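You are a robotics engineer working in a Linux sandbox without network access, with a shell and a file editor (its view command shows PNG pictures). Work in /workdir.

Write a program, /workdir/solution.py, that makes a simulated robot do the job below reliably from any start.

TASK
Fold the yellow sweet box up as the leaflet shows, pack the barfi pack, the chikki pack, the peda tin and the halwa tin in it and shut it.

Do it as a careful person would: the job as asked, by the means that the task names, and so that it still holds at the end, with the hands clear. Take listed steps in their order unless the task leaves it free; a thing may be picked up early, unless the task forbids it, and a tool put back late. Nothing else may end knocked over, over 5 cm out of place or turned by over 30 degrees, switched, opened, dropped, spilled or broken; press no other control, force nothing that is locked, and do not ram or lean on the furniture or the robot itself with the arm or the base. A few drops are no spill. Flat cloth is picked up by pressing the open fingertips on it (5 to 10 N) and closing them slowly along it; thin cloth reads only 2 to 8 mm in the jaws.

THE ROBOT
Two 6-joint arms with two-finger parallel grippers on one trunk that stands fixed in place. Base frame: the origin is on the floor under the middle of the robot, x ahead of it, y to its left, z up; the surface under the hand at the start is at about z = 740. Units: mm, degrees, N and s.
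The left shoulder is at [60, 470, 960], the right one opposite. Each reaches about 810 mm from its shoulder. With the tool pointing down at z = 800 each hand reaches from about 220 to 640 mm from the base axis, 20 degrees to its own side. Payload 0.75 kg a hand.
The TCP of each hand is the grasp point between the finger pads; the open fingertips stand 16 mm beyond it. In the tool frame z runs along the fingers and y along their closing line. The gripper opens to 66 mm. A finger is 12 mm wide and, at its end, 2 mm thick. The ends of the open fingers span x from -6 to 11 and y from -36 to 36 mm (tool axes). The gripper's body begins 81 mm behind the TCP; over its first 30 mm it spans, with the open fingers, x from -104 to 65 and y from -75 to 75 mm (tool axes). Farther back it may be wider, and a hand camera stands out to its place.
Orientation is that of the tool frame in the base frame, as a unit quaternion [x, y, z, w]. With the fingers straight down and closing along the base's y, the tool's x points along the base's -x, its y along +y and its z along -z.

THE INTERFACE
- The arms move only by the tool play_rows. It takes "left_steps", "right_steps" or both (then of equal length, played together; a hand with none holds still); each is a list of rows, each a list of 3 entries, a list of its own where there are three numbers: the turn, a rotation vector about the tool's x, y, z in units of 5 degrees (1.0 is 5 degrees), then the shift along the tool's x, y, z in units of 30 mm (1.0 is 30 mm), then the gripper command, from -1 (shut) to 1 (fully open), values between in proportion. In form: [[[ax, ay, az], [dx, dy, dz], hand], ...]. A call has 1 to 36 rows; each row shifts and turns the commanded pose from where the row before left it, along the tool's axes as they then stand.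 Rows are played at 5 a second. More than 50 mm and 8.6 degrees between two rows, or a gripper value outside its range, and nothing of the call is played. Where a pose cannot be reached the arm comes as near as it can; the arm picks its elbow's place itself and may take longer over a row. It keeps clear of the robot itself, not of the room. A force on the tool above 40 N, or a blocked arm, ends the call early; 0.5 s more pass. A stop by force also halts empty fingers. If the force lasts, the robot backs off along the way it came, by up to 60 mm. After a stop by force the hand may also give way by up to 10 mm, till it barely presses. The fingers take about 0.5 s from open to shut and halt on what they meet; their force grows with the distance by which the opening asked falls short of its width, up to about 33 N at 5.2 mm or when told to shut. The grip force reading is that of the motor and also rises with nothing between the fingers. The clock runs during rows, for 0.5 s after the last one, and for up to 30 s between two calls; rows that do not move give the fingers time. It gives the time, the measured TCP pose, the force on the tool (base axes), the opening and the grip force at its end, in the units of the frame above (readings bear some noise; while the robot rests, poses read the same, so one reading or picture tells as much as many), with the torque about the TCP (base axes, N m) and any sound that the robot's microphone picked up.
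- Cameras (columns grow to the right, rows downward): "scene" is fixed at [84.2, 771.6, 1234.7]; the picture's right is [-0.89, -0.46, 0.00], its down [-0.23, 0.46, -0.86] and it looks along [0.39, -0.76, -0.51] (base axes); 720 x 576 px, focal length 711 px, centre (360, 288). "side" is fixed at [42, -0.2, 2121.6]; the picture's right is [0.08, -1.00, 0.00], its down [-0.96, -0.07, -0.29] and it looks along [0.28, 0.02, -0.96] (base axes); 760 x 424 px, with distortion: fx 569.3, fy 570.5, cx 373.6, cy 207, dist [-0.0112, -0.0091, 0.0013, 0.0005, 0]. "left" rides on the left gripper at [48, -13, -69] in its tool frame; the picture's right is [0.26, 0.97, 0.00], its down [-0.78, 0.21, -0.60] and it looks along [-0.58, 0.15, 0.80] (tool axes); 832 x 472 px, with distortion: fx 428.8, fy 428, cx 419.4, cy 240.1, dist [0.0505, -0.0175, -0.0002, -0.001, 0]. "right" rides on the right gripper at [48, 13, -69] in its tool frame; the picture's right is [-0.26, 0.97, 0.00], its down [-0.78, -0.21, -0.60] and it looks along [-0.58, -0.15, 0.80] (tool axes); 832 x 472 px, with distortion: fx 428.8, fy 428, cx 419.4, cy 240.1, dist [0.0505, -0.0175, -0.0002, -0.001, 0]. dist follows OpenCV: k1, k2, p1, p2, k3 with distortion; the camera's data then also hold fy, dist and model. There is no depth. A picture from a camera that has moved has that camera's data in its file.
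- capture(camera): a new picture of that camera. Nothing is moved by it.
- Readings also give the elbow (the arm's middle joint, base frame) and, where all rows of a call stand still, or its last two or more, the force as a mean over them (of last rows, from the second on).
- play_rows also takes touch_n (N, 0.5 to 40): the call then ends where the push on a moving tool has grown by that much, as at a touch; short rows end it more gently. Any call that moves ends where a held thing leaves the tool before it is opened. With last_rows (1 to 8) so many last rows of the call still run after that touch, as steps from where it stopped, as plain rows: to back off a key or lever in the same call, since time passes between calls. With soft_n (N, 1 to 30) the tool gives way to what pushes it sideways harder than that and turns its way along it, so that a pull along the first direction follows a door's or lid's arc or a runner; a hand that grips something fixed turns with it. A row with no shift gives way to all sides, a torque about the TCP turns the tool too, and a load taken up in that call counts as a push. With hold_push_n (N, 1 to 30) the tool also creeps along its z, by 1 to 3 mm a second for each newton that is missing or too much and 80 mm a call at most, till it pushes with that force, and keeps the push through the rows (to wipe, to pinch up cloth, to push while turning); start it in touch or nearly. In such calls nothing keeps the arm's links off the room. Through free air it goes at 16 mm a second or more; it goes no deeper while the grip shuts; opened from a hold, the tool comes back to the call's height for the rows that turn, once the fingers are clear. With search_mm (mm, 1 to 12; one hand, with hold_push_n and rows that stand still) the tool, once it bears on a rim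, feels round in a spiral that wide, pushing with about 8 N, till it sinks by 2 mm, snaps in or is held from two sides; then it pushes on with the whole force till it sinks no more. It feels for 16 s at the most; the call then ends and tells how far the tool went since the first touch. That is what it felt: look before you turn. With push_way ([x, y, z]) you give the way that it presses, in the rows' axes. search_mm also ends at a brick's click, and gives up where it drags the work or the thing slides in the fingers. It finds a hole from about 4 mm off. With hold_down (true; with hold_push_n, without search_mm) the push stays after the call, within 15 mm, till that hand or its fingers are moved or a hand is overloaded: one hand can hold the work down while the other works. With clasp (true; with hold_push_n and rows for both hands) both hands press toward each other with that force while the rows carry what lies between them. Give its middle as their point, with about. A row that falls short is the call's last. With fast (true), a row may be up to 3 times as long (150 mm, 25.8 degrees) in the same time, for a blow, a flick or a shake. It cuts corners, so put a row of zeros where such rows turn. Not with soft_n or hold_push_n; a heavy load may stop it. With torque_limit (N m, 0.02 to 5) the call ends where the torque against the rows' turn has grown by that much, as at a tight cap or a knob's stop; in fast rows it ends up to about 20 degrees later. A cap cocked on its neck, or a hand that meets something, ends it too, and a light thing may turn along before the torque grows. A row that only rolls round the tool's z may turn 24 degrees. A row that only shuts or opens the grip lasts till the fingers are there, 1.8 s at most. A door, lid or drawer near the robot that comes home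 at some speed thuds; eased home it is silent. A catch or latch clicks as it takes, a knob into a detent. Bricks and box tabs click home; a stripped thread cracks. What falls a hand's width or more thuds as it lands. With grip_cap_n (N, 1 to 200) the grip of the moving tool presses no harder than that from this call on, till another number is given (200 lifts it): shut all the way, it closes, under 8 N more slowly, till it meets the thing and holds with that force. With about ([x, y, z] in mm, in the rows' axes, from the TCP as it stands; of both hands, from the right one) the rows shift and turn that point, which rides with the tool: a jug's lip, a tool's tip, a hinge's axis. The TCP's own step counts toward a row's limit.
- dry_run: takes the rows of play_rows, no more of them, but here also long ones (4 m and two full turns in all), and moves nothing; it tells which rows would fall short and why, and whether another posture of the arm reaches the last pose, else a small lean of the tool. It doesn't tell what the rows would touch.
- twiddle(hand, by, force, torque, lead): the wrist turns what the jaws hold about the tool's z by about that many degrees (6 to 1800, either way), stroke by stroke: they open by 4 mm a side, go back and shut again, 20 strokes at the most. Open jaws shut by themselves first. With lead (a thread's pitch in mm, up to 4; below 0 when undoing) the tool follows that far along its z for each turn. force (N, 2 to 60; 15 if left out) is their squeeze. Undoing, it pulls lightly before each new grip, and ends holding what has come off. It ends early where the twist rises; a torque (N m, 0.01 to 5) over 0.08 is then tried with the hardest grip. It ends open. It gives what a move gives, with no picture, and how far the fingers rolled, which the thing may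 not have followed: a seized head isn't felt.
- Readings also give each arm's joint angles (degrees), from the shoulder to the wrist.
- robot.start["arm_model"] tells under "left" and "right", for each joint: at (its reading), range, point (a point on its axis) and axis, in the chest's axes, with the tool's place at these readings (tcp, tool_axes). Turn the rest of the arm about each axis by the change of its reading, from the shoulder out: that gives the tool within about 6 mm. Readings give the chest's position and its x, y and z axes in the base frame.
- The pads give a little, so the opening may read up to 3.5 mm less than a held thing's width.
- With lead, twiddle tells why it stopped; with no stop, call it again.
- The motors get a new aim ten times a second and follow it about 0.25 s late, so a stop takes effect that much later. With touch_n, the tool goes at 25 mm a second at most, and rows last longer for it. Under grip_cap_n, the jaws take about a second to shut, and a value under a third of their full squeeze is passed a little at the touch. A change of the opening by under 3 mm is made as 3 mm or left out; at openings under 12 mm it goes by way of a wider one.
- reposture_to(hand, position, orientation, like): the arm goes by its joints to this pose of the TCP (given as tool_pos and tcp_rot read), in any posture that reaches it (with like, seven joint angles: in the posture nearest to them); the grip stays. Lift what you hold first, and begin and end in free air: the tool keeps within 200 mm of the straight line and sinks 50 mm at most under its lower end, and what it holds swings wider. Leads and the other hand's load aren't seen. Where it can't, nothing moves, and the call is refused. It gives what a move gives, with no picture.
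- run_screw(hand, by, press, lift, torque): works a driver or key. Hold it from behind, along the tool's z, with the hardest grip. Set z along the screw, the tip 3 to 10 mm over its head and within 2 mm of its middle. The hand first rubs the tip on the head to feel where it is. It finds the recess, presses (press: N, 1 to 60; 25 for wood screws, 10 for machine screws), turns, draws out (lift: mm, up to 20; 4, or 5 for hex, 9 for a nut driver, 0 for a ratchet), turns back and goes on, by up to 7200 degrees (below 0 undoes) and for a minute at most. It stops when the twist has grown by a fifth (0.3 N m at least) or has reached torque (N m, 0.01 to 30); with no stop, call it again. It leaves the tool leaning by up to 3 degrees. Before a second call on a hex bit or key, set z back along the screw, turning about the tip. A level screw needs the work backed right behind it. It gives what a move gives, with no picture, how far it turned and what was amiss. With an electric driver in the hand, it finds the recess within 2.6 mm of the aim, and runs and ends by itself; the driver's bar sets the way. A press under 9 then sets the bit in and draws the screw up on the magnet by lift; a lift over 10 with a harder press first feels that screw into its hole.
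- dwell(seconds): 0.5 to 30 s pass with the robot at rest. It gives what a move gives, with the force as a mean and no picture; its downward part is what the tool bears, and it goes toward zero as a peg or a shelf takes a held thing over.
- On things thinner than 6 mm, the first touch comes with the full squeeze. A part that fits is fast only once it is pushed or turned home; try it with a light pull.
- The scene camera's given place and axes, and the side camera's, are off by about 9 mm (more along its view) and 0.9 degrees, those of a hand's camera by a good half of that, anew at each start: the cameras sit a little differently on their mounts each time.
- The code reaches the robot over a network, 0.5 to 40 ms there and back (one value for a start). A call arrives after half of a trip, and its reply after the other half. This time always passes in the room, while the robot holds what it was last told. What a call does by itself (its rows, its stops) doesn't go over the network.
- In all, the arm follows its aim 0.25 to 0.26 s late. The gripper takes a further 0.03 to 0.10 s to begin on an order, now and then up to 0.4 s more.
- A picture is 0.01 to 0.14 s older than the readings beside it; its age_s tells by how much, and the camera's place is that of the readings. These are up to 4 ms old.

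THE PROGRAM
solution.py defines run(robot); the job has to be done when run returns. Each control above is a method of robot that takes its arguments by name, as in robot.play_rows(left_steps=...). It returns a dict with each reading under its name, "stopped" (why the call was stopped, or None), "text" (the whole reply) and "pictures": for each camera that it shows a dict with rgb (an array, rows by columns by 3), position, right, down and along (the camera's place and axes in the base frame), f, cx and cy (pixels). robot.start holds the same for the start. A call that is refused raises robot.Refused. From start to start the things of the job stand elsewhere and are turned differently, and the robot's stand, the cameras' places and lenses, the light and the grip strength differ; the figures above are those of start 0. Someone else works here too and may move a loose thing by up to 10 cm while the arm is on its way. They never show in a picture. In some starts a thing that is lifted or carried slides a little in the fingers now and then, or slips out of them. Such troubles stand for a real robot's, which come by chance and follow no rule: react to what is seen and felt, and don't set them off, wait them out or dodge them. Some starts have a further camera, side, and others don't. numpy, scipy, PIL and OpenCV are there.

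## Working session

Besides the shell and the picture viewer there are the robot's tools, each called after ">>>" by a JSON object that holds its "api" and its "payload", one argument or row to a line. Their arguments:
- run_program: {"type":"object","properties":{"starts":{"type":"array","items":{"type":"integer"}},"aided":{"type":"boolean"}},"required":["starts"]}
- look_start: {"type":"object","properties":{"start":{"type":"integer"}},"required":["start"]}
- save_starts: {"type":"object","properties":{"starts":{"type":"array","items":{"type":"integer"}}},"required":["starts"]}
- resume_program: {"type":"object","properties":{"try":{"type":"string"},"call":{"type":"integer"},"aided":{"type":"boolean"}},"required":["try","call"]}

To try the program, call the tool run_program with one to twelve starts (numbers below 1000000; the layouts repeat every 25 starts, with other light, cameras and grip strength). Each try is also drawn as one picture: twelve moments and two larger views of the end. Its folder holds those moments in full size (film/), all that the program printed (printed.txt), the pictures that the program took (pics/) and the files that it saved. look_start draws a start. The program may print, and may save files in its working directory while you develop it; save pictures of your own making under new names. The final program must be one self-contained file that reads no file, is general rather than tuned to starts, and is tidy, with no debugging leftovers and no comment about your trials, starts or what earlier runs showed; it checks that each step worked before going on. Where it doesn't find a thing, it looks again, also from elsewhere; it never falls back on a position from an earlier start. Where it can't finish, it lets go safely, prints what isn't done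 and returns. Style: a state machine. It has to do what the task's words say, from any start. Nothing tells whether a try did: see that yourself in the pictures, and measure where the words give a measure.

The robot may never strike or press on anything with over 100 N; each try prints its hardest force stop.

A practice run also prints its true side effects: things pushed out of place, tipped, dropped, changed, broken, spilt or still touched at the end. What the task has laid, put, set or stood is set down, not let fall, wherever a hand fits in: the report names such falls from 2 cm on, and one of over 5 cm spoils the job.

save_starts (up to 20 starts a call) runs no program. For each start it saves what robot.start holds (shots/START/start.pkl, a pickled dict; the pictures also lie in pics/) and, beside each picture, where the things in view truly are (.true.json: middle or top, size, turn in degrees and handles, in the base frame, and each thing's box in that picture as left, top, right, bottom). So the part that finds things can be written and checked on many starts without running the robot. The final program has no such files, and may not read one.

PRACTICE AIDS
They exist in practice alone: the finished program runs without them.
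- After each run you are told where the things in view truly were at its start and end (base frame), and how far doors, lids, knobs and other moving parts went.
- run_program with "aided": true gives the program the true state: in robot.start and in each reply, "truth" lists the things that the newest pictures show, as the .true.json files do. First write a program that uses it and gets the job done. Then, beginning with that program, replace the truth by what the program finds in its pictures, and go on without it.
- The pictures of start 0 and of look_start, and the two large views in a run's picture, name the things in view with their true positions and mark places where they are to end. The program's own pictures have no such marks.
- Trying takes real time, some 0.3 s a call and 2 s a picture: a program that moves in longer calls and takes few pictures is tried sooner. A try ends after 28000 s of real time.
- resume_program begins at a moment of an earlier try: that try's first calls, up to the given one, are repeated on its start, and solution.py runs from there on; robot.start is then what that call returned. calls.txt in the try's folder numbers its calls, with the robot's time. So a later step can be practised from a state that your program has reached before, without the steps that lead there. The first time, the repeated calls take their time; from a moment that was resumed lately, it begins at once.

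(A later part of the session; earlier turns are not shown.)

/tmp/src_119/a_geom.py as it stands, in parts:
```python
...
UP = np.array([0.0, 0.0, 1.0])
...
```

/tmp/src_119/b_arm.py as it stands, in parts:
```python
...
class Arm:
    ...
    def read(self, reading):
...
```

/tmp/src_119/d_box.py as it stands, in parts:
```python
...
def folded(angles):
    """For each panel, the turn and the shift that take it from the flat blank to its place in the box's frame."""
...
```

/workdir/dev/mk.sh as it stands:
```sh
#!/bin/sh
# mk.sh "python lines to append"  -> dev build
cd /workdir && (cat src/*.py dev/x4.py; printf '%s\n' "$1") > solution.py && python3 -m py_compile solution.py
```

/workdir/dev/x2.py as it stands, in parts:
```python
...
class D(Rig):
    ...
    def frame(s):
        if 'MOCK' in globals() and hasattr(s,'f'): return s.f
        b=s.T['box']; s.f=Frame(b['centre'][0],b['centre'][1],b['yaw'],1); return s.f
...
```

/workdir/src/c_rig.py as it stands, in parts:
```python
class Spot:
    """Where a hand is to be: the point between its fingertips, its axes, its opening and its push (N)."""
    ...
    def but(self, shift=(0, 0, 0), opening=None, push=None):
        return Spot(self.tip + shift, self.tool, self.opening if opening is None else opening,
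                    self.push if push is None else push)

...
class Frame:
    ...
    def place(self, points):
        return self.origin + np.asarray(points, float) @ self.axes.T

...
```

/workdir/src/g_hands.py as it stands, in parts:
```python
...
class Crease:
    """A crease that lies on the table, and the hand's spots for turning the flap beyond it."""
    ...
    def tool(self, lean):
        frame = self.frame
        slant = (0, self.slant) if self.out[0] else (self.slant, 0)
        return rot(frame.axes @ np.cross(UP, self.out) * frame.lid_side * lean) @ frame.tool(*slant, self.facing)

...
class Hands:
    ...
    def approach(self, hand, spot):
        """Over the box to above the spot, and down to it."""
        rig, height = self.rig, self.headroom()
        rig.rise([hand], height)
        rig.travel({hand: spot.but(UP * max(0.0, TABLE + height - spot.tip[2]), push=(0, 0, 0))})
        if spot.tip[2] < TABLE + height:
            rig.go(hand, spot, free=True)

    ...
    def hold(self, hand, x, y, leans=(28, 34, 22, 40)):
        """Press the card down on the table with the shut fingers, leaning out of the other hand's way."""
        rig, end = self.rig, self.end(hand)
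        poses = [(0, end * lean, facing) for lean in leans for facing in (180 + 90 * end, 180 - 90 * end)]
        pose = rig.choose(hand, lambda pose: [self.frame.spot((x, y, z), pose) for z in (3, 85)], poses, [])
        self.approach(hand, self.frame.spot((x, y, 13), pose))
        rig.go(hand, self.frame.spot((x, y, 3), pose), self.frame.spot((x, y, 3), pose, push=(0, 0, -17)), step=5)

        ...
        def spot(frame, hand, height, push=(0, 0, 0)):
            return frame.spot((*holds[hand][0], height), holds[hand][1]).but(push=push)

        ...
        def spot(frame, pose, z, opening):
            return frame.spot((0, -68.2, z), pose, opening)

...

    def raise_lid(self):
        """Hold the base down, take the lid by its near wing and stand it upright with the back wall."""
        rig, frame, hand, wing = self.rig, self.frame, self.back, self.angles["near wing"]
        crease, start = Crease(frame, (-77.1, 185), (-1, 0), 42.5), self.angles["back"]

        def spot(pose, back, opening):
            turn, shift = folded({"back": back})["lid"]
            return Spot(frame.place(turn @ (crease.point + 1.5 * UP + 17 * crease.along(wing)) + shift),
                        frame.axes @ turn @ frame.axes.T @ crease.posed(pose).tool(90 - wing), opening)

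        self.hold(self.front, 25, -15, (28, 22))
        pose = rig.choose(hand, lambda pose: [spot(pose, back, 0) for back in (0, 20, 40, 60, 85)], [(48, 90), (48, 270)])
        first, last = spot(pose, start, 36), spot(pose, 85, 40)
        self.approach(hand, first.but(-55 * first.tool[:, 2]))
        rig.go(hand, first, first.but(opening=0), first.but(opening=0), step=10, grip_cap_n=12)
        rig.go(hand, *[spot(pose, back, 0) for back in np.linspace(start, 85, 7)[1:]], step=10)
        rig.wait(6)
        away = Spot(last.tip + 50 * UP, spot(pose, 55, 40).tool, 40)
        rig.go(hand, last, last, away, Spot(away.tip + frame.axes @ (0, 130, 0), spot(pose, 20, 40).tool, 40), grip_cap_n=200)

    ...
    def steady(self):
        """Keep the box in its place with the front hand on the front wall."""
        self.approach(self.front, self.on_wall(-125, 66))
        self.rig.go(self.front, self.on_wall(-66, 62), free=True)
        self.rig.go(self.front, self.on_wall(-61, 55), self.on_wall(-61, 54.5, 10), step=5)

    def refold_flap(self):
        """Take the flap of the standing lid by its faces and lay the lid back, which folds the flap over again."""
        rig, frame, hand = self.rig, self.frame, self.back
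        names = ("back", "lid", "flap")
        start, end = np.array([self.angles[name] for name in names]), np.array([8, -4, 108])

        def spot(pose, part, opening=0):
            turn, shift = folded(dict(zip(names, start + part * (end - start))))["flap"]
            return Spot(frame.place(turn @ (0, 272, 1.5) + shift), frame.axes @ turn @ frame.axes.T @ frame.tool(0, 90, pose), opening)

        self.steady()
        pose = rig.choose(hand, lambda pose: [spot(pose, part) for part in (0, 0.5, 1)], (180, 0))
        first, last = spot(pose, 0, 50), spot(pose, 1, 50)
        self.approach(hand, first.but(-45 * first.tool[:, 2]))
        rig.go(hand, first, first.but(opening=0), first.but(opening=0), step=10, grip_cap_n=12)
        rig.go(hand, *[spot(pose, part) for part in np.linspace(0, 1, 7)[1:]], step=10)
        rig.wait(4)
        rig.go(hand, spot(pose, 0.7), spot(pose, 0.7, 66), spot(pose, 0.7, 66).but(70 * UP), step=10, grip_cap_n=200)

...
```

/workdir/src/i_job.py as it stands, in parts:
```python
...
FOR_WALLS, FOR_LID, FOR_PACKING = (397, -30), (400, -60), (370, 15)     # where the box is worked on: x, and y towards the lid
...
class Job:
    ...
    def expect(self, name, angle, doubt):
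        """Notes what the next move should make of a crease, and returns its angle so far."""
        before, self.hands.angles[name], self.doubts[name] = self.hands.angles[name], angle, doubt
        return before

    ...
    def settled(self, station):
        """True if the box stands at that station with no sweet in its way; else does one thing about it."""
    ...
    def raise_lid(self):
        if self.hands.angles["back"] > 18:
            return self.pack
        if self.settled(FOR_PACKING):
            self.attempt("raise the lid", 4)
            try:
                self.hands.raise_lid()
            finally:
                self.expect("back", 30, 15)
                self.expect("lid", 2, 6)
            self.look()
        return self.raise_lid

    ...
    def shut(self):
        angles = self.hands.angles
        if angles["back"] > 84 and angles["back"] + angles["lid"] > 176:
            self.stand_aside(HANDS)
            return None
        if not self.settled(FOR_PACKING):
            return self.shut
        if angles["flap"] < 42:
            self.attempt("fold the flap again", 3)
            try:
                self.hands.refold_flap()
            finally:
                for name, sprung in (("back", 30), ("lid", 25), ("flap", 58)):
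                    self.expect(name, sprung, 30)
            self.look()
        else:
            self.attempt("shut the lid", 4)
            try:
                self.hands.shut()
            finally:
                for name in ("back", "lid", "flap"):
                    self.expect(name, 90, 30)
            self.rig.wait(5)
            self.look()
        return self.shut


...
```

>>> {"api": "resume_program", "payload": {
  "try": "118_start10",
  "call": 632,
  "aided": true
}}

```text
start 10: the program ran to its end; ended at 1698 s after 65 calls; force stops 0; side effects: none; picture: runs/121_start10/film.png
truly, at the start (base frame, mm): yellow sweet box middle [434.0, -116.0, 741.0], turned 12.0 degrees; barfi pack middle [447.0, -443.0, 751.0], turned -180.0 degrees; yellow sweet box inside top [433.0, -114.0, 743.0], turned 12.0 degrees; chikki pack middle [638.0, -434.0, 750.0], turned 126.0 degrees; peda tin middle [523.0, 320.0, 751.0], turned 35.0 degrees; halwa tin middle [334.0, 274.0, 751.0], turned -97.0 degrees; yellow sweet box left lid wing middle [299.0, 52.0, 741.0], turned to 0.0 degrees (shut 90.0, open 0.0); yellow sweet box left front ear middle [350.0, -234.0, 741.0], turned to -0.0 degrees (shut 90.0, open 0.0); yellow sweet box left back ear middle [309.0, -44.0, 741.0], turned to 0.0 degrees (shut 90.0, open 0.0); yellow sweet box left side middle [329.0, -138.0, 741.0], turned to -0.0 degrees (shut 90.0, open 0.0); yellow sweet box front wall middle [454.0, -211.0, 741.0], turned to -0.0 degrees (shut 90.0, open 0.0); yellow sweet box lid middle [394.0, 69.0, 741.0], turned to -0.0 degrees (shut 90.0, open 0.0); yellow sweet box wall top middle [460.0, -239.0, 741.0], turned to -0.0 degrees (shut 90.0, open 0.0);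 yellow sweet box inner wall middle [466.0, -267.0, 741.0], turned to -0.0 degrees (shut 90.0, open 0.0); yellow sweet box lid flap middle [376.0, 155.0, 741.0], turned to 0.0 degrees (shut 90.0, open 0.0); yellow sweet box back wall middle [413.0, -21.0, 741.0], turned to -0.0 degrees (shut 90.0, open 0.0)
truly, at the end (base frame, mm): yellow sweet box middle [369.0, 13.0, 741.0], turned 1.0 degrees; barfi pack middle [404.0, -2.0, 754.0], turned -179.0 degrees; yellow sweet box inside top [369.0, 15.0, 743.0], turned 1.0 degrees; chikki pack middle [332.0, -3.0, 753.0], turned -178.0 degrees; peda tin middle [401.0, 48.0, 754.0], turned 36.0 degrees; halwa tin middle [339.0, 51.0, 754.0], turned -101.0 degrees; yellow sweet box lid flap middle [368.0, 73.0, 926.0], turned to 25.1 degrees (shut 90.0, open 0.0); yellow sweet box lid middle [367.0, 102.0, 845.0], turned to 54.6 degrees (shut 90.0, open 0.0); yellow sweet box right lid wing middle [445.0, 84.0, 843.0], turned to 89.1 degrees (shut 90.0, open 0.0); yellow sweet box left lid wing middle [292.0, 82.0, 843.0], turned to 93.5 degrees (shut 90.0, open 0.0); yellow sweet box back wall middle [367.0, 102.0, 761.0], turned to 49.3 degrees (shut 90.0, open 0.0); yellow sweet box right back ear middle [421.0, 83.0, 767.0], turned to 87.6 degrees (shut 90.0, open 0.0); yellow sweet box wall top middle [370.0, -55.0, 793.0], turned to 88.9 degrees (shut 90.0, open 0.0); yellow sweet box left back ear middle [315.0, 82.0, 767.0], turned to 87.2 degrees (shut 90.0, open 0.0); yellow sweet box front wall middle [370.0, -59.0, 767.0], turned to 89.4 degrees (shut 90.0, open 0.0); yellow sweet box inner wall middle [370.0, -51.0, 767.0], turned to 90.3 degrees (shut 90.0, open 0.0)
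truly, parts that move: yellow sweet box left lid wing turns from 90 (shut) to 0 (open) degrees: 0 at the start, 0 to 93.7 on the way, 93.5 at the end; yellow sweet box left front ear turns from 90 (shut) to 0 (open) degrees: -0 at the start, -0 to 89.6 on the way, 89.6 at the end; yellow sweet box left back ear turns from 90 (shut) to 0 (open) degrees: 0 at the start, 0 to 90.1 on the way, 87.2 at the end; yellow sweet box left side turns from 90 (shut) to 0 (open) degrees: -0 at the start, -0 to 89.7 on the way, 89.6 at the end; yellow sweet box front wall turns from 90 (shut) to 0 (open) degrees: -0 at the start, -0 to 90.5 on the way, 89.4 at the end; yellow sweet box lid turns from 90 (shut) to 0 (open) degrees: -0 at the start, -1.2 to 91.7 on the way, 54.6 at the end; yellow sweet box wall top turns from 90 (shut) to 0 (open) degrees: -0 at the start, -0 to 94 on the way, 88.9 at the end; yellow sweet box inner wall turns from 90 (shut) to 0 (open) degrees: -0 at the start, -0 to 90.3 on the way, 90.3 at the end
632 == shut t=1537
  !call 639 hands 107 table 60 margin -15 x 281 leaflet 189 refold_flap approach travel
  !call 641 hands 84 table 60 margin -14 x 283 leaflet 189 shut refold_flap approach
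  !call 642 hands 62 table 60 margin -11 x 289 leaflet 189 work shut refold_flap
650 look 0.95 [371 14 0] e1.6,1.9,0.3 fr=90(89) to=90(91) in=90(88) ba=51(50) li=55(56) fl=30(25) fs=90(90) ffe=88 fbe=80(88) fw=89(89) ns=89(90) nfe=88(90) nbe=88(87) nw=92(94)
  !call 657 hands 87 table 60 margin -27 x 265 leaflet 190 refold_flap approach travel
658 travel >> left hand out of reach, approached as far as the arm can: row 5 (row 5: joint 5 at its end (1 is at the should
  !call 659 hands 128 table 60 margin -8 x 304 leaflet 190 recover let_go let_go
  !call 660 hands 112 table 122 margin -8 x 304 leaflet 219 look part rise
  !call 661 hands 98 table 152 margin -6 x 291 leaflet 247 recover look travel
667 look 0.94 [366 7 -1] e2.0,2.8,-0.3 nbe=84(87)
  !call 674 hands 88 table 60 margin -27 x 259 leaflet 197 refold_flap approach travel
675 travel >> left hand out of reach, approached as far as the arm can: row 3 (row 3: joint 5 at its end (1 is at the should
  !call 676 hands 142 table 59 margin -8 x 295 leaflet 196 recover let_go let_go
  !call 677 hands 123 table 121 margin -8 x 295 leaflet 226 look part rise
  !call 678 hands 111 table 152 margin -6 x 286 leaflet 251 recover look travel
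684 look 0.97 [360 -1 -3] e1.2,1.9,-0.1 fl=34(25) nbe=80(87)
695 look 0.89 [371 14 1] e2.1,1.5,-0.3 nbe=77(87)
! TROUBLE could not fold the flap again
```

```bash
cd /workdir; python3 - <<'E'
p='src/g_hands.py'; s=open(p).read()
s=s.replace('''            return Spot(frame.place(turn @ (0, 272, 1.5) + shift), frame.axes @ turn @ frame.axes.T @ frame.tool(0, 90, pose), opening)
''','''            return frame.spot(turn @ (0, 270, 1.5) + shift, (0, -22 * part, pose), opening)
''')
s=s.replace("first, last = spot(pose, 0, 50), spot(pose, 1, 50)\n        self.approach(hand, first.but(-45 * first.tool[:, 2]))","first = spot(pose, 0, 66)\n        self.approach(hand, first.but(45 * UP))")
open(p,'w').write(s)
E
sh dev/mk.sh "RESUME='118_start10:595 118_start10:632'
LOUD=1"
```

```text
(no output)
```

>>> {"api": "resume_program", "payload": {
  "try": "118_start10",
  "call": 632,
  "aided": true
}}

```text
start 10: the program ran to its end; ended at 1656 s after 42 calls; force stops 0; side effects: none; picture: runs/122_start10/film.png
truly, at the start (base frame, mm): yellow sweet box middle [434.0, -116.0, 741.0], turned 12.0 degrees; barfi pack middle [447.0, -443.0, 751.0], turned -180.0 degrees; yellow sweet box inside top [433.0, -114.0, 743.0], turned 12.0 degrees; chikki pack middle [638.0, -434.0, 750.0], turned 126.0 degrees; peda tin middle [523.0, 320.0, 751.0], turned 35.0 degrees; halwa tin middle [334.0, 274.0, 751.0], turned -97.0 degrees; yellow sweet box left lid wing middle [299.0, 52.0, 741.0], turned to 0.0 degrees (shut 90.0, open 0.0); yellow sweet box left front ear middle [350.0, -234.0, 741.0], turned to -0.0 degrees (shut 90.0, open 0.0); yellow sweet box left back ear middle [309.0, -44.0, 741.0], turned to 0.0 degrees (shut 90.0, open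 0.0); yellow sweet box left side middle [329.0, -138.0, 741.0], turned to -0.0 degrees (shut 90.0, open 0.0); yellow sweet box front wall middle [454.0, -211.0, 741.0], turned to -0.0 degrees (shut 90.0, open 0.0); yellow sweet box lid middle [394.0, 69.0, 741.0], turned to -0.0 degrees (shut 90.0, open 0.0); yellow sweet box wall top middle [460.0, -239.0, 741.0], turned to -0.0 degrees (shut 90.0, open 0.0); yellow sweet box inner wall middle [466.0, -267.0, 741.0], turned to -0.0 degrees (shut 90.0, open 0.0); yellow sweet box lid flap middle [376.0, 155.0, 741.0], turned to 0.0 degrees (shut 90.0, open 0.0); yellow sweet box back wall middle [413.0, -21.0, 741.0], turned to -0.0 degrees (shut 90.0, open 0.0)
truly, at the end (base frame, mm): yellow sweet box middle [366.0, -71.0, 741.0], turned 0.0 degrees; barfi pack middle [401.0, -83.0, 754.0], turned 179.0 degrees; yellow sweet box inside top [366.0, -69.0, 743.0], turned 0.0 degrees; chikki pack middle [329.0, -84.0, 753.0], turned -179.0 degrees; peda tin middle [398.0, -27.0, 754.0], turned 34.0 degrees; halwa tin middle [337.0, -25.0, 754.0], turned -101.0 degrees; yellow sweet box lid flap middle [365.0, 136.0, 861.0], turned to 77.8 degrees (shut 90.0, open 0.0); yellow sweet box wall top middle [366.0, -139.0, 792.0], turned to 91.1 degrees (shut 90.0, open 0.0); yellow sweet box lid middle [365.0, 99.0, 797.0], turned to 33.7 degrees (shut 90.0, open 0.0); yellow sweet box right lid wing middle [443.0, 88.0, 813.0], turned to 89.2 degrees (shut 90.0, open 0.0); yellow sweet box left lid wing middle [289.0, 88.0, 813.0], turned to 93.5 degrees (shut 90.0, open 0.0); yellow sweet box inner wall middle [366.0, -135.0, 767.0], turned to 88.1 degrees (shut 90.0, open 0.0); yellow sweet box front wall middle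 [366.0, -142.0, 767.0], turned to 89.4 degrees (shut 90.0, open 0.0); yellow sweet box right front ear middle [419.0, -139.0, 767.0], turned to 89.6 degrees (shut 90.0, open 0.0); yellow sweet box left front ear middle [314.0, -139.0, 767.0], turned to 89.6 degrees (shut 90.0, open 0.0); yellow sweet box right side middle [448.0, -70.0, 767.0], turned to 89.6 degrees (shut 90.0, open 0.0)
truly, parts that move: yellow sweet box left lid wing turns from 90 (shut) to 0 (open) degrees: 0 at the start, 0 to 93.5 on the way, 93.5 at the end; yellow sweet box left front ear turns from 90 (shut) to 0 (open) degrees: -0 at the start, -0 to 89.7 on the way, 89.6 at the end; yellow sweet box left back ear turns from 90 (shut) to 0 (open) degrees: 0 at the start, 0 to 87.3 on the way, 84.4 at the end; yellow sweet box left side turns from 90 (shut) to 0 (open) degrees: -0 at the start, -0 to 89.7 on the way, 89.6 at the end; yellow sweet box front wall turns from 90 (shut) to 0 (open) degrees: -0 at the start, -0 to 90.1 on the way, 89.4 at the end; yellow sweet box lid turns from 90 (shut) to 0 (open) degrees: -0 at the start, -0 to 90.3 on the way, 33.7 at the end; yellow sweet box wall top turns from 90 (shut) to 0 (open) degrees: -0 at the start, -0 to 91.2 on the way, 91.1 at the end; yellow sweet box inner wall turns from 90 (shut) to 0 (open) degrees: -0 at the start, -0 to 88.6 on the way, 88.1 at the end
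632 == shut t=1537
649 look 0.96 [371 12 -0] e2.0,0.9,-0.3 fr=90(89) to=90(91) in=90(89) ba=9(49) li=26(26) fl=62(57) fs=90(90) ffe=88(90) fbe=83(88) fw=88(89) ns=90(90) nfe=88(90) nbe=82(87) nw=93(94)
674 look 0.44 [367 3 -0] e1.1,74.3,-0.1 ba=26(12) li=46(34) fl=90(78) fbe=88(87)
until 674
```

```bash
cd /workdir; grep -v capt runs/122_start10/log.txt | cut -c1-150 | sed -n 24,70p
```

```text
645 play look.part.rise l F[ 0 -1 -5] w66 g0 r F[ 0  0 -4] w0 g21
      l e[ 2.2 -1.5  2.7] r e[-0.4  0.3 -2.9]
646 play shut.look.travel l F[ 6  0 -1] w66 g0 r F[ 6  4 -4] w66 g0
      r e[-0.3 -0.1 -0.5] l e[1.1 0.4 4.5]
650 play steady.approach.travel l F[ 4 -1 -1] w66 g0 r F[-5 -3  0] w0 g22
      r e[-0.1 -1.7 -1.9]
651 play shut.steady.approach l F[ 4  1 -1] w66 g0 r F[1 0 2] w0 g22
      r e[-0.3  0.3 -1.2]
652 play shut.shut.steady l F[ 4  0 -1] w66 g0 r F[-6 -4  3] w0 g22
      r e[-0.4 -0.2 -0.3]
653 play shut.shut.steady l F[ 3  0 -1] w66 g0 r F[-4 -3 17] w0 g22
      r e[-1.  -1.7 -0.6]
654 play shut.approach.travel l F[ 1  0 -4] w66 g0 r F[ 0  0 16] w0 g21
      l e[ 5.1 -0.   3.2]
655 play shut.shut.approach l F[1 0 3] w66 g0 r F[ 0  0 15] w0 g22
      l e[-0.3 -1.  -1.8]
656 play shut.shut l F[-1  2  4] w55 g1 r F[ 0  0 16] w0 g22
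657 play shut.shut l F[1 0 3] w32 g2 r F[0 0 3] w0 g22
      l e[-4.3 -0.6 -0.7]
658 play shut.shut l F[2 0 4] w32 g2 r F[ 0  0 -6] w0 g22
      r e[-1.8 -1.4 -2.3]
659 play shut.shut l F[-1  1 -4] w56 g0 r F[ 0  1 -6] w0 g22
      l e[-1.1  0.1  0.4]
660 play shut.shut l F[ 0  0 -4] w56 g0 r F[-4 -5  2] w0 g22
      r e[-1.4  2.1  2.2]
661 play <module>.shut.shut l F[-6  8  4] w53 g0 r F[ 7  7 -4] w0 g23
      l e[ 0.2  2.3 -4.1] r e[-1.3  0.3 -1.2]
662 play shut.shut l F[-5  6  5] w53 g0 r F[-5 -9  0] w18 g0
      r e[-1.   0.4  0.9]
663 play <module>.shut.shut l F[-6  7  4] w53 g0 r F[0 1 2] w18 g0
      l e[-0.2  2.  -3.6] r e[-0.1  0.   1.6]
664 play <module>.shut.shut l F[-5  5  3] w50 g0 r F[1 0 3] w18 g0
      l e[-0.  -0.6 -0.4] r e[ -6.9  -8.1 -17.6]
665 dwel shut.shut.wait l F[-3  4  3] w50 g0 r F[0 0 3] w18 g0
666 play shut.shut l F[ 7 -8 -5] w64 g0 r F[ 0 -1  1] w18 g0
      l e[-1.2 -1.1  1.5]
667 play shut.shut l F[ 6 -6 -4] w64 g0 r F[ 6  9 -3] w18 g0
      r e[-1.   1.8 -1.8]
668 dwel <module>.shut.wait l F[ 5 -4 -4] w64 g0 r F[ 6  7 -3] w18 g0
669 play look.part.rise l F[ 0  0 -5] w64 g0 r F[ 2  1 -4] w18 g0
      l e[-0.  -1.4  2.1] r e[-2.1 -0.8 -3.9]
670 play shut.look.part l F[ 7 -5 -2] w64 g0 r F[ 7  8 -2] w18 g0
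      l e[0.5 0.1 1.2] r e[-1.6 -0.5 -1.3]
671 play shut.look.travel l F[ 7 -3 -3] w64 g0 r F[ 6  2 -3] w66 g0
      r e[ 0.3 -0.  -0. ] l e[-0.7  0.3 -0.8]
```

View /workdir/runs/122_start10/film.png

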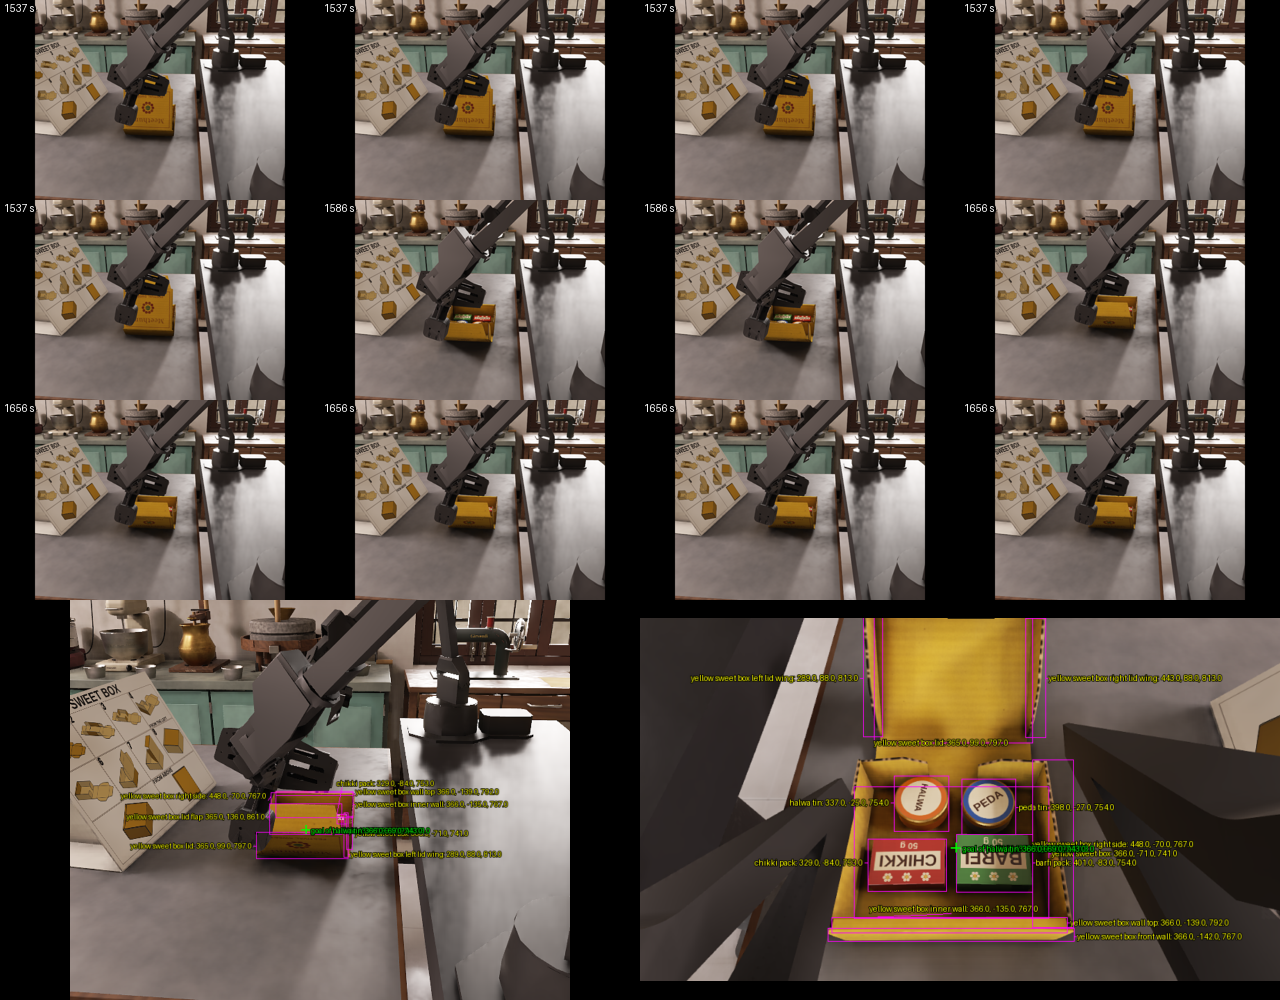

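```bash
cd /workdir; python3 - <<'E'
p='src/g_hands.py'; s=open(p).read()
s=s.replace('''    def raise_lid(self):
        """Hold the base down, take''','''    def raise_lid(self, empty):
        """Hold the box down, take''')
s=s.replace('''        crease, start = Crease(frame, (-77.1, 185), (-1, 0), 42.5), self.angles["back"]

        def spot(pose, back, opening):
            turn, shift = folded({"back": back})["lid"]
''','''        crease, start = Crease(frame, (-77.1, 185), (-1, 0), 42.5), self.angles["back"]

        def spot(pose, back, opening):
            turn, shift = folded({"back": back, "lid": np.interp(back, (start, 70), (self.angles["lid"], 0))})["lid"]
''')
s=s.replace('''        self.hold(self.front, 25, -15, (28, 22))
''','''        if empty:
            self.hold(self.front, 25, -15, (28, 22))
        else:
            self.steady()
''')
open(p,'w').write(s)
p='src/i_job.py'; s=open(p).read()
s=s.replace('''self.hands.raise_lid()
            finally:
                self.expect("back", 30, 15)
                self.expect("lid", 2, 6)''','''self.hands.raise_lid(not any(sweet.packed for sweet in self.sweets))
            finally:
                self.expect("back", 30, 15)
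                self.expect("lid", 2 + self.hands.angles["lid"] / 2, 6)''')
s=s.replace('''        if not self.settled(FOR_PACKING):
            return self.shut
        if angles["flap"] < 42:''','''        if angles["back"] <= 18:
            return self.raise_lid
        if not self.settled(FOR_PACKING):
            return self.shut
        if angles["flap"] < 42:''')
s=s.replace('(("back", 30), ("lid", 25), ("flap", 58))','(("back", 10), ("lid", 25), ("flap", 58))')
open(p,'w').write(s)
E
sed -n '/^class Fit/,/^def find_leaflet/p' src/e_vision.py
sh dev/mk.sh "RESUME='118_start10:595 118_start10:632'
LOUD=1"
```

```text
class Fit:
    """Fits the box's place and angles, and the cameras' errors, to the yellow outlines in some views."""

    def __init__(self, views, frame, angles, frame_doubt, angle_doubts):
        self.views, self.lid_side = views, frame.lid_side
        self.prior = np.r_[frame.origin[:2], frame.yaw, [angles.get(name, 0.0) for name in CREASES], np.zeros(6 * len(views))]
        self.doubt = np.concatenate([frame_doubt, [angle_doubts.get(name, 0.01) for name in CREASES]]
                                    + [view.doubt for view in views])
        self.values = self.prior.copy()
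        self.first_view = 3 + len(CREASES)
        self.ranges = np.vstack([[(-np.inf, np.inf)] * 3, [RANGES[name.split()[-1]] for name in CREASES], [(-np.inf, np.inf)] * 6 * len(views)])
        self.small = [((view.yellow[2::4, 2::4] > 0), view.hidden[2::4, 2::4] == 0) for view in views]
        self.information, self.agreement = None, 0.0

    def box(self, values=None):
        values = self.values if values is None else values
        return Frame(*values[:3], self.lid_side), dict(zip(CREASES, values[3:]))

    def pixels(self, rims, values):
        """In each view, the outlines of those faces that the panels turn to it."""
        points, normals = rims.placed(*self.box(values))
        for view, error in zip(self.views, values[self.first_view:].reshape(-1, 6)):
            facing = np.sign(((view.position - points) * normals).sum(1, keepdims=True))
            yield view.project(points + CARD / 2 * facing * normals, error)

    def cost(self, values):
        cost = 3 * np.sum(((values - self.prior) / self.doubt) ** 2)
        for pixels, (yellow, free) in zip(self.pixels(COARSE, values), self.small):
            drawn = COARSE.draw((pixels - 2) / 4, yellow.shape) > 0
            cost += np.count_nonzero(drawn & free & ~yellow) - np.count_nonzero(drawn & yellow)
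        return cost

    def search(self):
        """Bring the areas to overlap, one doubtful value after the other, in ever smaller steps."""
        loose = np.flatnonzero(self.doubt > 3.5)
        best = self.cost(self.values)
        for scale, counts in ((0.5, range(-5, 6)), (0.5, (-1, 1)), (0.25, (-2, -1, 1, 2)), (0.25, (-1, 1)), (0.1, (-2, -1, 1, 2)),
                              (0.1, (-1, 1)), (0.04, (-2, -1, 1, 2))):
            for k in loose:
                start = self.values.copy()
                for count in counts:
                    trial = start.copy()
                    trial[k] += count * scale * self.doubt[k]
                    cost = self.cost(trial) if self.ranges[k, 0] < trial[k] < self.ranges[k, 1] else np.inf
                    if cost < best:
                        best, self.values = cost, trial
        return best

    def edges(self, view, pixels, reach):
        """For the points on the drawn outline: their numbers, their normals, their distances to the outline seen (nan: none),
        and whether the picture bears them out."""
        tangent = pixels[FINE.next] - pixels
        length = np.linalg.norm(tangent, axis=1)
        normal = tangent[:, ::-1] * (1, -1) / np.maximum(length, 1e-6)[:, None]
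        middle = pixels + tangent / 2
        drawn = FINE.draw(pixels, view.hidden.shape).astype(np.float32)
        before, after = (sample(drawn, middle + side * 2.5 * normal, 0.5) for side in (-1, 1))
        normal *= np.sign(before - after)[:, None]
        chosen = np.flatnonzero((np.abs(before - after) > 0.8) & (length > 0.7) & (length < 40)
                                & (sample(view.hidden, middle, 1) == 0))
        if not len(chosen):
            return chosen, normal[chosen], np.zeros(0), np.zeros(0, bool)
        steps = np.arange(-reach - 2, reach + 2.5)
        along = middle[chosen, None] + steps[:, None] * normal[chosen, None]
        chroma, yellow, hidden = sample(view.chroma, along, 0), sample(view.yellow, along, 0), sample(view.hidden, along, 1)
        drop = chroma[:, :-2] - chroma[:, 2:]
        early, peak, late = drop[:, :-2], drop[:, 1:-1], drop[:, 2:]
        found = ((peak >= early) & (peak > late) & (chroma[:, 4:] < 0.55 * chroma[:, :-4] - 3)
                 & (yellow[:, :-4] > 0) & (hidden[:, 4:] == 0))
        offsets = np.where(found, steps[2:-2] + (late - early) / np.maximum(4 * peak - 2 * early - 2 * late, 1e-6), np.inf)
        nearest = offsets[np.arange(len(chosen)), np.abs(offsets).argmin(1)]
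        borne_out = (np.abs(nearest) < 3) | (yellow[:, reach - 3] > yellow[:, reach + 6])
        return chosen, normal[chosen], np.where(np.isfinite(nearest), nearest, np.nan), borne_out

    def refine(self, reaches=(24, 16, 12, 8, 6, 4, 4)):
        """Draw the outlines onto the edges that are seen."""
        free = np.flatnonzero(self.doubt > 0.02)
        for reach in reaches:
            now = list(self.pixels(FINE, self.values))
            moved = [list(self.pixels(FINE, self.values + 0.01 * (np.arange(len(self.values)) == k))) for k in free]
            slopes, offsets, agreeing = [], [], 0
            for index, view in enumerate(self.views):
                chosen, normal, offset, borne_out = self.edges(view, now[index], reach)
                agreeing += np.count_nonzero(borne_out)
                change = np.array([pixels[index] - now[index] for pixels in moved]) / 0.01
                slopes.append(((change[:, chosen] + change[:, FINE.next[chosen]]) / 2 * normal).sum(2).T)
                offsets.append(offset)
            slope, offset = np.vstack(slopes), np.concatenate(offsets)
            self.agreement = agreeing / max(len(offset), 40)
            slope, offset = slope[np.isfinite(offset)], offset[np.isfinite(offset)]
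            step, firmness = np.zeros(len(free)), self.doubt[free] ** -2.0
            for _ in range(4):
                weights = 0.2 / (1 + ((offset - slope @ step) / (reach / 4)) ** 2) * min(1.0, 6 / reach)
                self.information = slope.T @ (slope * weights[:, None])
                step = np.linalg.solve(self.information + np.diag(firmness),
                                       slope.T @ (weights * offset) + firmness * (self.prior - self.values)[free])
            self.values[free] += step
        return self


def find_leaflet(view):
```

>>> {"api": "resume_program", "payload": {
  "try": "118_start10",
  "call": 632,
  "aided": true
}}

```text
start 10: the program ran to its end; ended at 1967 s after 165 calls; force stops 1, the hardest at 40 N; side effects: none; picture: runs/123_start10/film.png
truly, at the start (base frame, mm): yellow sweet box middle [434.0, -116.0, 741.0], turned 12.0 degrees; barfi pack middle [447.0, -443.0, 751.0], turned -180.0 degrees; yellow sweet box inside top [433.0, -114.0, 743.0], turned 12.0 degrees; chikki pack middle [638.0, -434.0, 750.0], turned 126.0 degrees; peda tin middle [523.0, 320.0, 751.0], turned 35.0 degrees; halwa tin middle [334.0, 274.0, 751.0], turned -97.0 degrees; yellow sweet box left lid wing middle [299.0, 52.0, 741.0], turned to 0.0 degrees (shut 90.0, open 0.0); yellow sweet box left front ear middle [350.0, -234.0, 741.0], turned to -0.0 degrees (shut 90.0, open 0.0); yellow sweet box left back ear middle [309.0, -44.0, 741.0], turned to 0.0 degrees (shut 90.0, open 0.0); yellow sweet box left side middle [329.0, -138.0, 741.0], turned to -0.0 degrees (shut 90.0, open 0.0); yellow sweet box front wall middle [454.0, -211.0, 741.0], turned to -0.0 degrees (shut 90.0, open 0.0); yellow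 sweet box lid middle [394.0, 69.0, 741.0], turned to -0.0 degrees (shut 90.0, open 0.0); yellow sweet box wall top middle [460.0, -239.0, 741.0], turned to -0.0 degrees (shut 90.0, open 0.0); yellow sweet box inner wall middle [466.0, -267.0, 741.0], turned to -0.0 degrees (shut 90.0, open 0.0); yellow sweet box lid flap middle [376.0, 155.0, 741.0], turned to 0.0 degrees (shut 90.0, open 0.0); yellow sweet box back wall middle [413.0, -21.0, 741.0], turned to -0.0 degrees (shut 90.0, open 0.0)
truly, at the end (base frame, mm): yellow sweet box middle [368.0, -76.0, 741.0], turned 1.0 degrees; barfi pack middle [403.0, -84.0, 754.0], turned -179.0 degrees; yellow sweet box inside top [368.0, -74.0, 743.0], turned 1.0 degrees; chikki pack middle [331.0, -82.0, 753.0], turned 179.0 degrees; peda tin middle [400.0, -33.0, 754.0], turned 36.0 degrees; halwa tin middle [338.0, -32.0, 754.0], turned -101.0 degrees; yellow sweet box lid flap middle [366.0, 137.0, 858.0], turned to 77.4 degrees (shut 90.0, open 0.0); yellow sweet box wall top middle [369.0, -144.0, 793.0], turned to 88.4 degrees (shut 90.0, open 0.0); yellow sweet box lid middle [367.0, 96.0, 797.0], turned to 27.1 degrees (shut 90.0, open 0.0); yellow sweet box left lid wing middle [292.0, 85.0, 813.0], turned to 95.1 degrees (shut 90.0, open 0.0); yellow sweet box right lid wing middle [445.0, 87.0, 813.0], turned to 88.1 degrees (shut 90.0, open 0.0); yellow sweet box inner wall middle [369.0, -140.0, 768.0], turned to 90.8 degrees (shut 90.0, open 0.0); yellow sweet box front wall middle [369.0, -148.0, 767.0], turned to 89.4 degrees (shut 90.0, open 0.0); yellow sweet box right front ear middle [422.0, -144.0, 767.0], turned to 89.6 degrees (shut 90.0, open 0.0); yellow sweet box left front ear middle [317.0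, -145.0, 767.0], turned to 89.6 degrees (shut 90.0, open 0.0); yellow sweet box right side middle [450.0, -75.0, 767.0], turned to 89.3 degrees (shut 90.0, open 0.0)
truly, parts that move: yellow sweet box left lid wing turns from 90 (shut) to 0 (open) degrees: 0 at the start, 0 to 97.7 on the way, 95.1 at the end; yellow sweet box left front ear turns from 90 (shut) to 0 (open) degrees: -0 at the start, -0 to 90.1 on the way, 89.6 at the end; yellow sweet box left back ear turns from 90 (shut) to 0 (open) degrees: 0 at the start, 0 to 88.8 on the way, 86.7 at the end; yellow sweet box left side turns from 90 (shut) to 0 (open) degrees: -0 at the start, -0 to 90.7 on the way, 90.6 at the end; yellow sweet box front wall turns from 90 (shut) to 0 (open) degrees: -0 at the start, -0 to 90.5 on the way, 89.4 at the end; yellow sweet box lid turns from 90 (shut) to 0 (open) degrees: -0 at the start, -0 to 81.7 on the way, 27.1 at the end; yellow sweet box wall top turns from 90 (shut) to 0 (open) degrees: -0 at the start, -0 to 92.1 on the way, 88.4 at the end; yellow sweet box inner wall turns from 90 (shut) to 0 (open) degrees: -0 at the start, -0 to 90.8 on the way, 90.8 at the end
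632 == shut t=1537
649 look 0.94 [371 12 -0] e1.6,1.0,-0.3 fr=90(89) to=90(91) in=90(88) ba=9(49) li=25(26) fl=32(58) fs=90(90) ffe=88(90) fbe=81(88) fw=88(89) ns=90(90) nfe=88(90) nbe=81(87) nw=93(94)
649 == raise_lid t=1585
664 look 0.92 [371 12 -0] e0.9,0.7,-0.3 ba=25 fbe=86(88) nbe=66(89)
664 == pack t=1628
664 == shut t=1628
679 look 0.93 [371 12 -0] e0.8,0.4,-0.5 ba=8 li=9(15) fl=65(59) nbe=88(87)
679 == raise_lid t=1666
694 look 0.96 [372 11 -1] e1.8,0.2,0.2 ba=25 li=20(23) fbe=78(88) nbe=66(88)
694 == pack t=1708
694 == shut t=1708
702 shut >> stopped in row 8 (left hand): the force on the tool passed its limit at 40 N (the readings are from after the 
709 look 0.97 [374 8 -2] e0.6,0.5,-0.2 li=26(27) fl=90(59) nbe=73(87)
734 look 0.67 [368 -3 -2] e3.3,76.2,-0.2 ba=30(11) li=42(33) fl=93(74) fw=84(88) nbe=84(87) nw=89(95)
744 look 0.96 [367 -79 -2] e1.8,-0.0,-0.0 ba=12(11) li=31(33) fl=82(74) fbe=26(87) fw=88(88) nw=95(95)
744 == raise_lid t=1830
754 look 0.96 [372 13 0] e2.6,0.5,0.2 fbe=48(87) nbe=78(87)
769 look 0.92 [370 13 0] e0.2,1.1,0.0 ba=24 fl=83(70) fbe=69(87) nbe=67(89)
769 == pack t=1897
769 == shut t=1897
776 shut >> stopped in row 36 (left hand): the held thing left the tool; the commanded pose is now the measured one
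797 look 0.43 [369 25 0] e1.1,100.6,-0.6 ba=52(14) li=21(27) fl=104(77) fbe=88(87) nbe=92(87)
until 797
```

```bash
cd /workdir; grep -h " look " runs/09*/trace.txt runs/1[01]*/trace.txt | awk '{print $3}' | sort | uniq -c | tr '\n' ';'; echo; grep " look 0.[0-7]" runs/09*/trace.txt runs/1[01]*/trace.txt | cut -c1-200; cat dev/scan2.py | head -30; ls dev
```

```text
      1 0.16;      3 0.81;      1 0.82;      1 0.83;      3 0.84;      2 0.85;      5 0.88;      6 0.89;     18 0.90;     29 0.91;     11 0.92;     11 0.93;     16 0.94;     24 0.95;     26 0.96;     38 0.97;     64 0.98;     58 0.99;      6 1.00;     24 hands;
runs/118_start10/trace.txt:658 look 0.16 [479 20 9] e31.9,83.9,72.2 tilt62 ba=-16(87) li=19(95) fl=90(-116) fbe=88(89) nbe=88(89) nw=92(89)
"""scan2.py phase "[(x,y,yaw),..]": least margins per step"""
import sys,os,traceback; sys.path.insert(0,'/workdir/dev'); from mock import *
os.chdir('/tmp'); G={}; exec(open('/workdir/solution.py').read().split("\nRESUME=")[0],G); G['MOCK']=True
globals().update({k:v for k,v in G.items() if k not in('__name__','mock')})
W={}
def pl(s,steps,free=False,**o):
    mg=d=xm=zm=1e9
    for i in range(max(len(p) for p in steps.values())):
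        T={}
        for h,a in s.arms.items():
            q,op,_=steps[h][min(i,len(steps[h])-1)] if h in steps else (a.aim,a.opening,0)
            T[h]=Spot(*a.tip(q),op); mg=min(mg,joint_room(q))
        if i%2==0:
          for h,g in (HANDS,HANDS[::-1]):
            X=T[h].points(); d=min(d,T[g].distance(X)); xm=min(xm,X[:,0].min()-172); zm=min(zm,X[48:,2].min()-748)
    n=(['-']+[f.name for f in traceback.extract_stack() if f.name in('prise','hold','fold','brace','fold_ear','roll','seat','raise_lid','shut','look','slide','drag')])[-1]
    if n=='prise': n+=str(len([k for k in G['JOB'].tries if k.startswith('prise')]))+traceback.extract_stack()[-2].name[:2]
    for k,v in (('j',mg),('h',d-5),('x',xm),('z',zm)): W[n+'.'+k]=min(W.get(n+'.'+k,1e9),v)
    G['_play'](s,steps,False,**o)
    for h in steps: s.arms[h].q=s.arms[h].aim.copy(); s.arms[h].width=max(9,s.arms[h].opening)
    s.clicks=2
Rig.play=pl
ph=sys.argv[1]
for x,y,yaw in eval(sys.argv[2]):
    W.clear(); job=G['JOB']=Mocked(Proxy(Mock(4,G))); job.eyes.take=lambda *a:None; job.settled=lambda st:True
    job.hands=Hands(job.rig,Frame(x,y,yaw,1)); job.stand_aside(HANDS)
    A=job.hands.angles
    if ph!='walls': A.update({n:90. for n in CREASES if n.endswith(('side','ear')) or n in('front','top','inner')})
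    if ph=='pack': A.update({'near wing':95,'far wing':95,'flap':60}); job.pack=job.shut
    job.state,end={'walls':(job.fold_sides,'fold_wings'),'lid':(job.fold_wings,'raise_lid'),'pack':(job.raise_lid,None)}[ph]
ag.py
base0.py
cam0.py
e0.py
e1.py
e10.py
e11.py
e12.py
e13.py
e14.py
e15.py
e16.py
e17.py
e18.py
e19.py
e2.py
e20.py
e21.py
e22.py
e23.py
e24.py
e25.py
e26.py
e27.py
e28.py
e29.py
e3.py
e30.py
e31.py
e4.py
e40.py
e41.py
e42.py
e43.py
e44.py
e45.py
e46.py
e47.py
e48.py
e49.py
e5.py
e50.py
e51.py
e6.py
e7.py
e8.py
e9.py
fit0.py
g.py
jfit.py
k0.py
kin.py
lay.py
lib.py
lk.py
mk.sh
mock.py
mont.py
ov.py
p1.py
p2.py
peers.py
r2.py
r3.py
r4.py
r5.py
r6.py
reach.py
scan.py
scan2.py
t5.py
tab.py
truth.py
x2.py
x3.py
x4.py
x_motion.py
```

```bash
cd /workdir; cat dev/lk.py; cat dev/ov.py | head -30; ls runs/123_start10/*.pkl runs/122_start10/*.pkl | tr '\n' ' '; sed -n '1,/^class Fit/p' src/e_vision.py
```

```text
"""lk.py out.png scale pkl...: montage of the pictures in look/peer pickles"""
import sys,pickle,cv2,numpy as np
rows=[]
for f in sys.argv[3:]:
    d=pickle.load(open(f,'rb')); V=d['views'] if 'views' in d else [d['view']]
    rows.append([cv2.resize(cv2.imdecode(v[0]['rgb'],1)[...,::-1],None,fx=float(sys.argv[2])*472/cv2.imdecode(v[0]['rgb'],1).shape[0],fy=float(sys.argv[2])*472/cv2.imdecode(v[0]['rgb'],1).shape[0],interpolation=cv2.INTER_AREA) for v in V])
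if all(len(r)==1 for r in rows): fl=[r[0] for r in rows]; rows=[fl[i:i+3] for i in range(0,len(fl),3)]
rows=[np.hstack([x[:min(y.shape[0] for y in r)] for x in r]) for r in rows]; w=max(r.shape[1] for r in rows)
cv2.imwrite(sys.argv[1],np.vstack([np.pad(r,((0,0),(0,w-r.shape[1]),(0,0))) for r in rows]))
"""ov.py scale look.pkl...: overlays of the fit started from the true angles"""
exec(open('/workdir/dev/lib.py').read())
TN={'front':'front wall','top':'wall top','inner':'inner wall','back':'back wall','lid':'lid','flap':'lid flap'}
def tn(n,ls):
    if n in TN: return TN[n]
    side,part=n.split(' ',1); return ('right ' if (side=='far')==(ls>0) else 'left ')+part.replace('wing','lid wing')
if __name__=='__main__':
  rows=[]
  for f in sys.argv[2:]:
    d=pickle.load(open(f,'rb')); V=[unraw(r) for r in d['views']]; fr=Frame(*d['frame'])
    fit=Fit(V,fr,d['angles'],(8,8,4),{n:d['doubts'].get(n,2.0) for n in CREASES}); fit.search(); fit.refine()
    print(f,round(fit.agreement,2),{n:(round(a),d['T'].get(tn(n,fr.lid_side),{}).get('now')) for n,a in fit.box()[1].items() if n in d['doubts'] or n in('back','lid','flap')})
    rows.append(np.hstack([overlay(fit,k)[:472] for k in (0,1)]))
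  s=float(sys.argv[1]); cv2.imwrite('/workdir/v/m.png',cv2.resize(np.vstack(rows),None,fx=s,fy=s,interpolation=cv2.INTER_AREA))
runs/122_start10/look649.pkl runs/122_start10/look674.pkl runs/122_start10/st632.pkl runs/122_start10/st649.pkl runs/123_start10/look649.pkl runs/123_start10/look664.pkl runs/123_start10/look679.pkl runs/123_start10/look694.pkl runs/123_start10/look709.pkl runs/123_start10/look734.pkl runs/123_start10/look744.pkl runs/123_start10/look754.pkl runs/123_start10/look769.pkl runs/123_start10/look797.pkl runs/123_start10/st632.pkl runs/123_start10/st649.pkl runs/123_start10/st664.pkl runs/123_start10/st679.pkl runs/123_start10/st694.pkl runs/123_start10/st709.pkl runs/123_start10/st734.pkl runs/123_start10/st744.pkl runs/123_start10/st754.pkl runs/123_start10/st769.pkl 

# ---------------------------------------------------------------- pictures

class View:
    """A picture freed of lens distortion, where it was taken from, and which of its parts are hidden."""

    def __init__(self, picture, position, axes, doubt):
        self.position, self.axes = position, axes
        self.doubt = np.repeat(doubt, 3)        # of its place (mm) and its axes (degrees)
        self.focal = np.array([picture["f"], picture.get("fy", picture["f"])])
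        self.centre = np.array([picture["cx"], picture["cy"]])
        lens = np.array([[self.focal[0], 0, self.centre[0]], [0, self.focal[1], self.centre[1]], [0, 0, 1]])
        distortion = np.array(picture.get("dist", np.zeros(5)), float)
        self.rgb = cv2.GaussianBlur(cv2.undistort(picture["rgb"], lens, distortion).astype(np.float32), (0, 0), 0.8)
        red, green, blue = cv2.split(self.rgb)
        self.chroma = np.minimum(red, 1.25 * green) - blue
        self.yellow = (self.chroma > 0.42 * self.rgb.max(2) + 3).astype(np.uint8)
        inside = cv2.undistort(np.full(red.shape, 255, np.uint8), lens, distortion)
        self.hidden = cv2.dilate((inside < 250).astype(np.uint8), np.ones((5, 5)))

    def pose(self, error):
        return self.position + error[:3], rot(error[3:]) @ self.axes

    def project(self, points, error=np.zeros(6)):
        position, axes = self.pose(error)
        seen = (points - position) @ axes
        return seen[:, :2] / np.maximum(seen[:, 2:], 5.0) * self.focal + self.centre

    def ground(self, pixels, height):
        """Where the rays through these pixels meet the level at that height above the table."""
        rays = np.c_[(pixels - self.centre) / self.focal, np.ones(len(pixels))] @ self.axes.T
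        return self.position + rays * ((TABLE + height - self.position[2]) / np.minimum(rays[:, 2], -0.02))[:, None]

    def hide(self, points, margin):
        ahead = points[(points - self.position) @ self.axes[:, 2] > 5]
        if len(ahead) > 2:
            hull = cv2.convexHull(self.project(ahead).astype(np.int32))
            cv2.fillConvexPoly(self.hidden, hull, 1)
            cv2.polylines(self.hidden, [hull], True, 1, 2 * margin)


def sample(image, pixels, outside):
    x, y = (np.atleast_2d(pixels[..., k]).astype(np.float32) for k in (0, 1))
    return cv2.remap(image, x, y, cv2.INTER_LINEAR, borderValue=outside).reshape(pixels.shape[:-1])


class Rims:
    """Points along the outlines of the base, of its two slots and of the other panels."""

    def __init__(self, step):
        outlines = [panel[3] for panel in PANELS.values()]
        rims = [rim(outline, step) for outline in outlines[:1] + [SLOT, mirrored(SLOT)] + outlines[1:]]
        counts = [len(points) for points in rims]
        self.points = np.vstack(rims)
        self.panel = np.repeat([0, 0] + list(range(len(PANELS))), counts)
        self.loops = np.split(np.arange(len(self.points)), np.cumsum(counts)[:-1])
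        self.next = np.concatenate([np.roll(loop, -1) for loop in self.loops])

    def placed(self, frame, angles):
        """The points, and the normals of their panels, in the base frame."""
        turns, shifts = (np.array(part)[self.panel] for part in zip(*folded(angles).values()))
        return frame.place(np.einsum("nij,nj->ni", turns, self.points) + shifts), turns[:, :, 2] @ frame.axes.T

    def draw(self, pixels, shape):
        mask = np.zeros(shape, np.uint8)
        for k, loop in enumerate(self.loops):
            cv2.fillPoly(mask, [np.round(pixels[loop] * 8).astype(np.int32)], int(k not in (1, 2)), shift=3)
        return mask


COARSE, FINE = Rims(40.0), Rims(4.0)
# The angles to search for each kind of crease: folded further, a panel lies within the outline of the others.
RANGES = {"front": (-3, 93), "top": (-3, 95), "inner": (-3, 135), "back": (-3, 93), "lid": (-3, 95), "flap": (-3, 105),
          "side": (-3, 98), "ear": (-50, 95), "wing": (-3, 103)}


class Fit:
```

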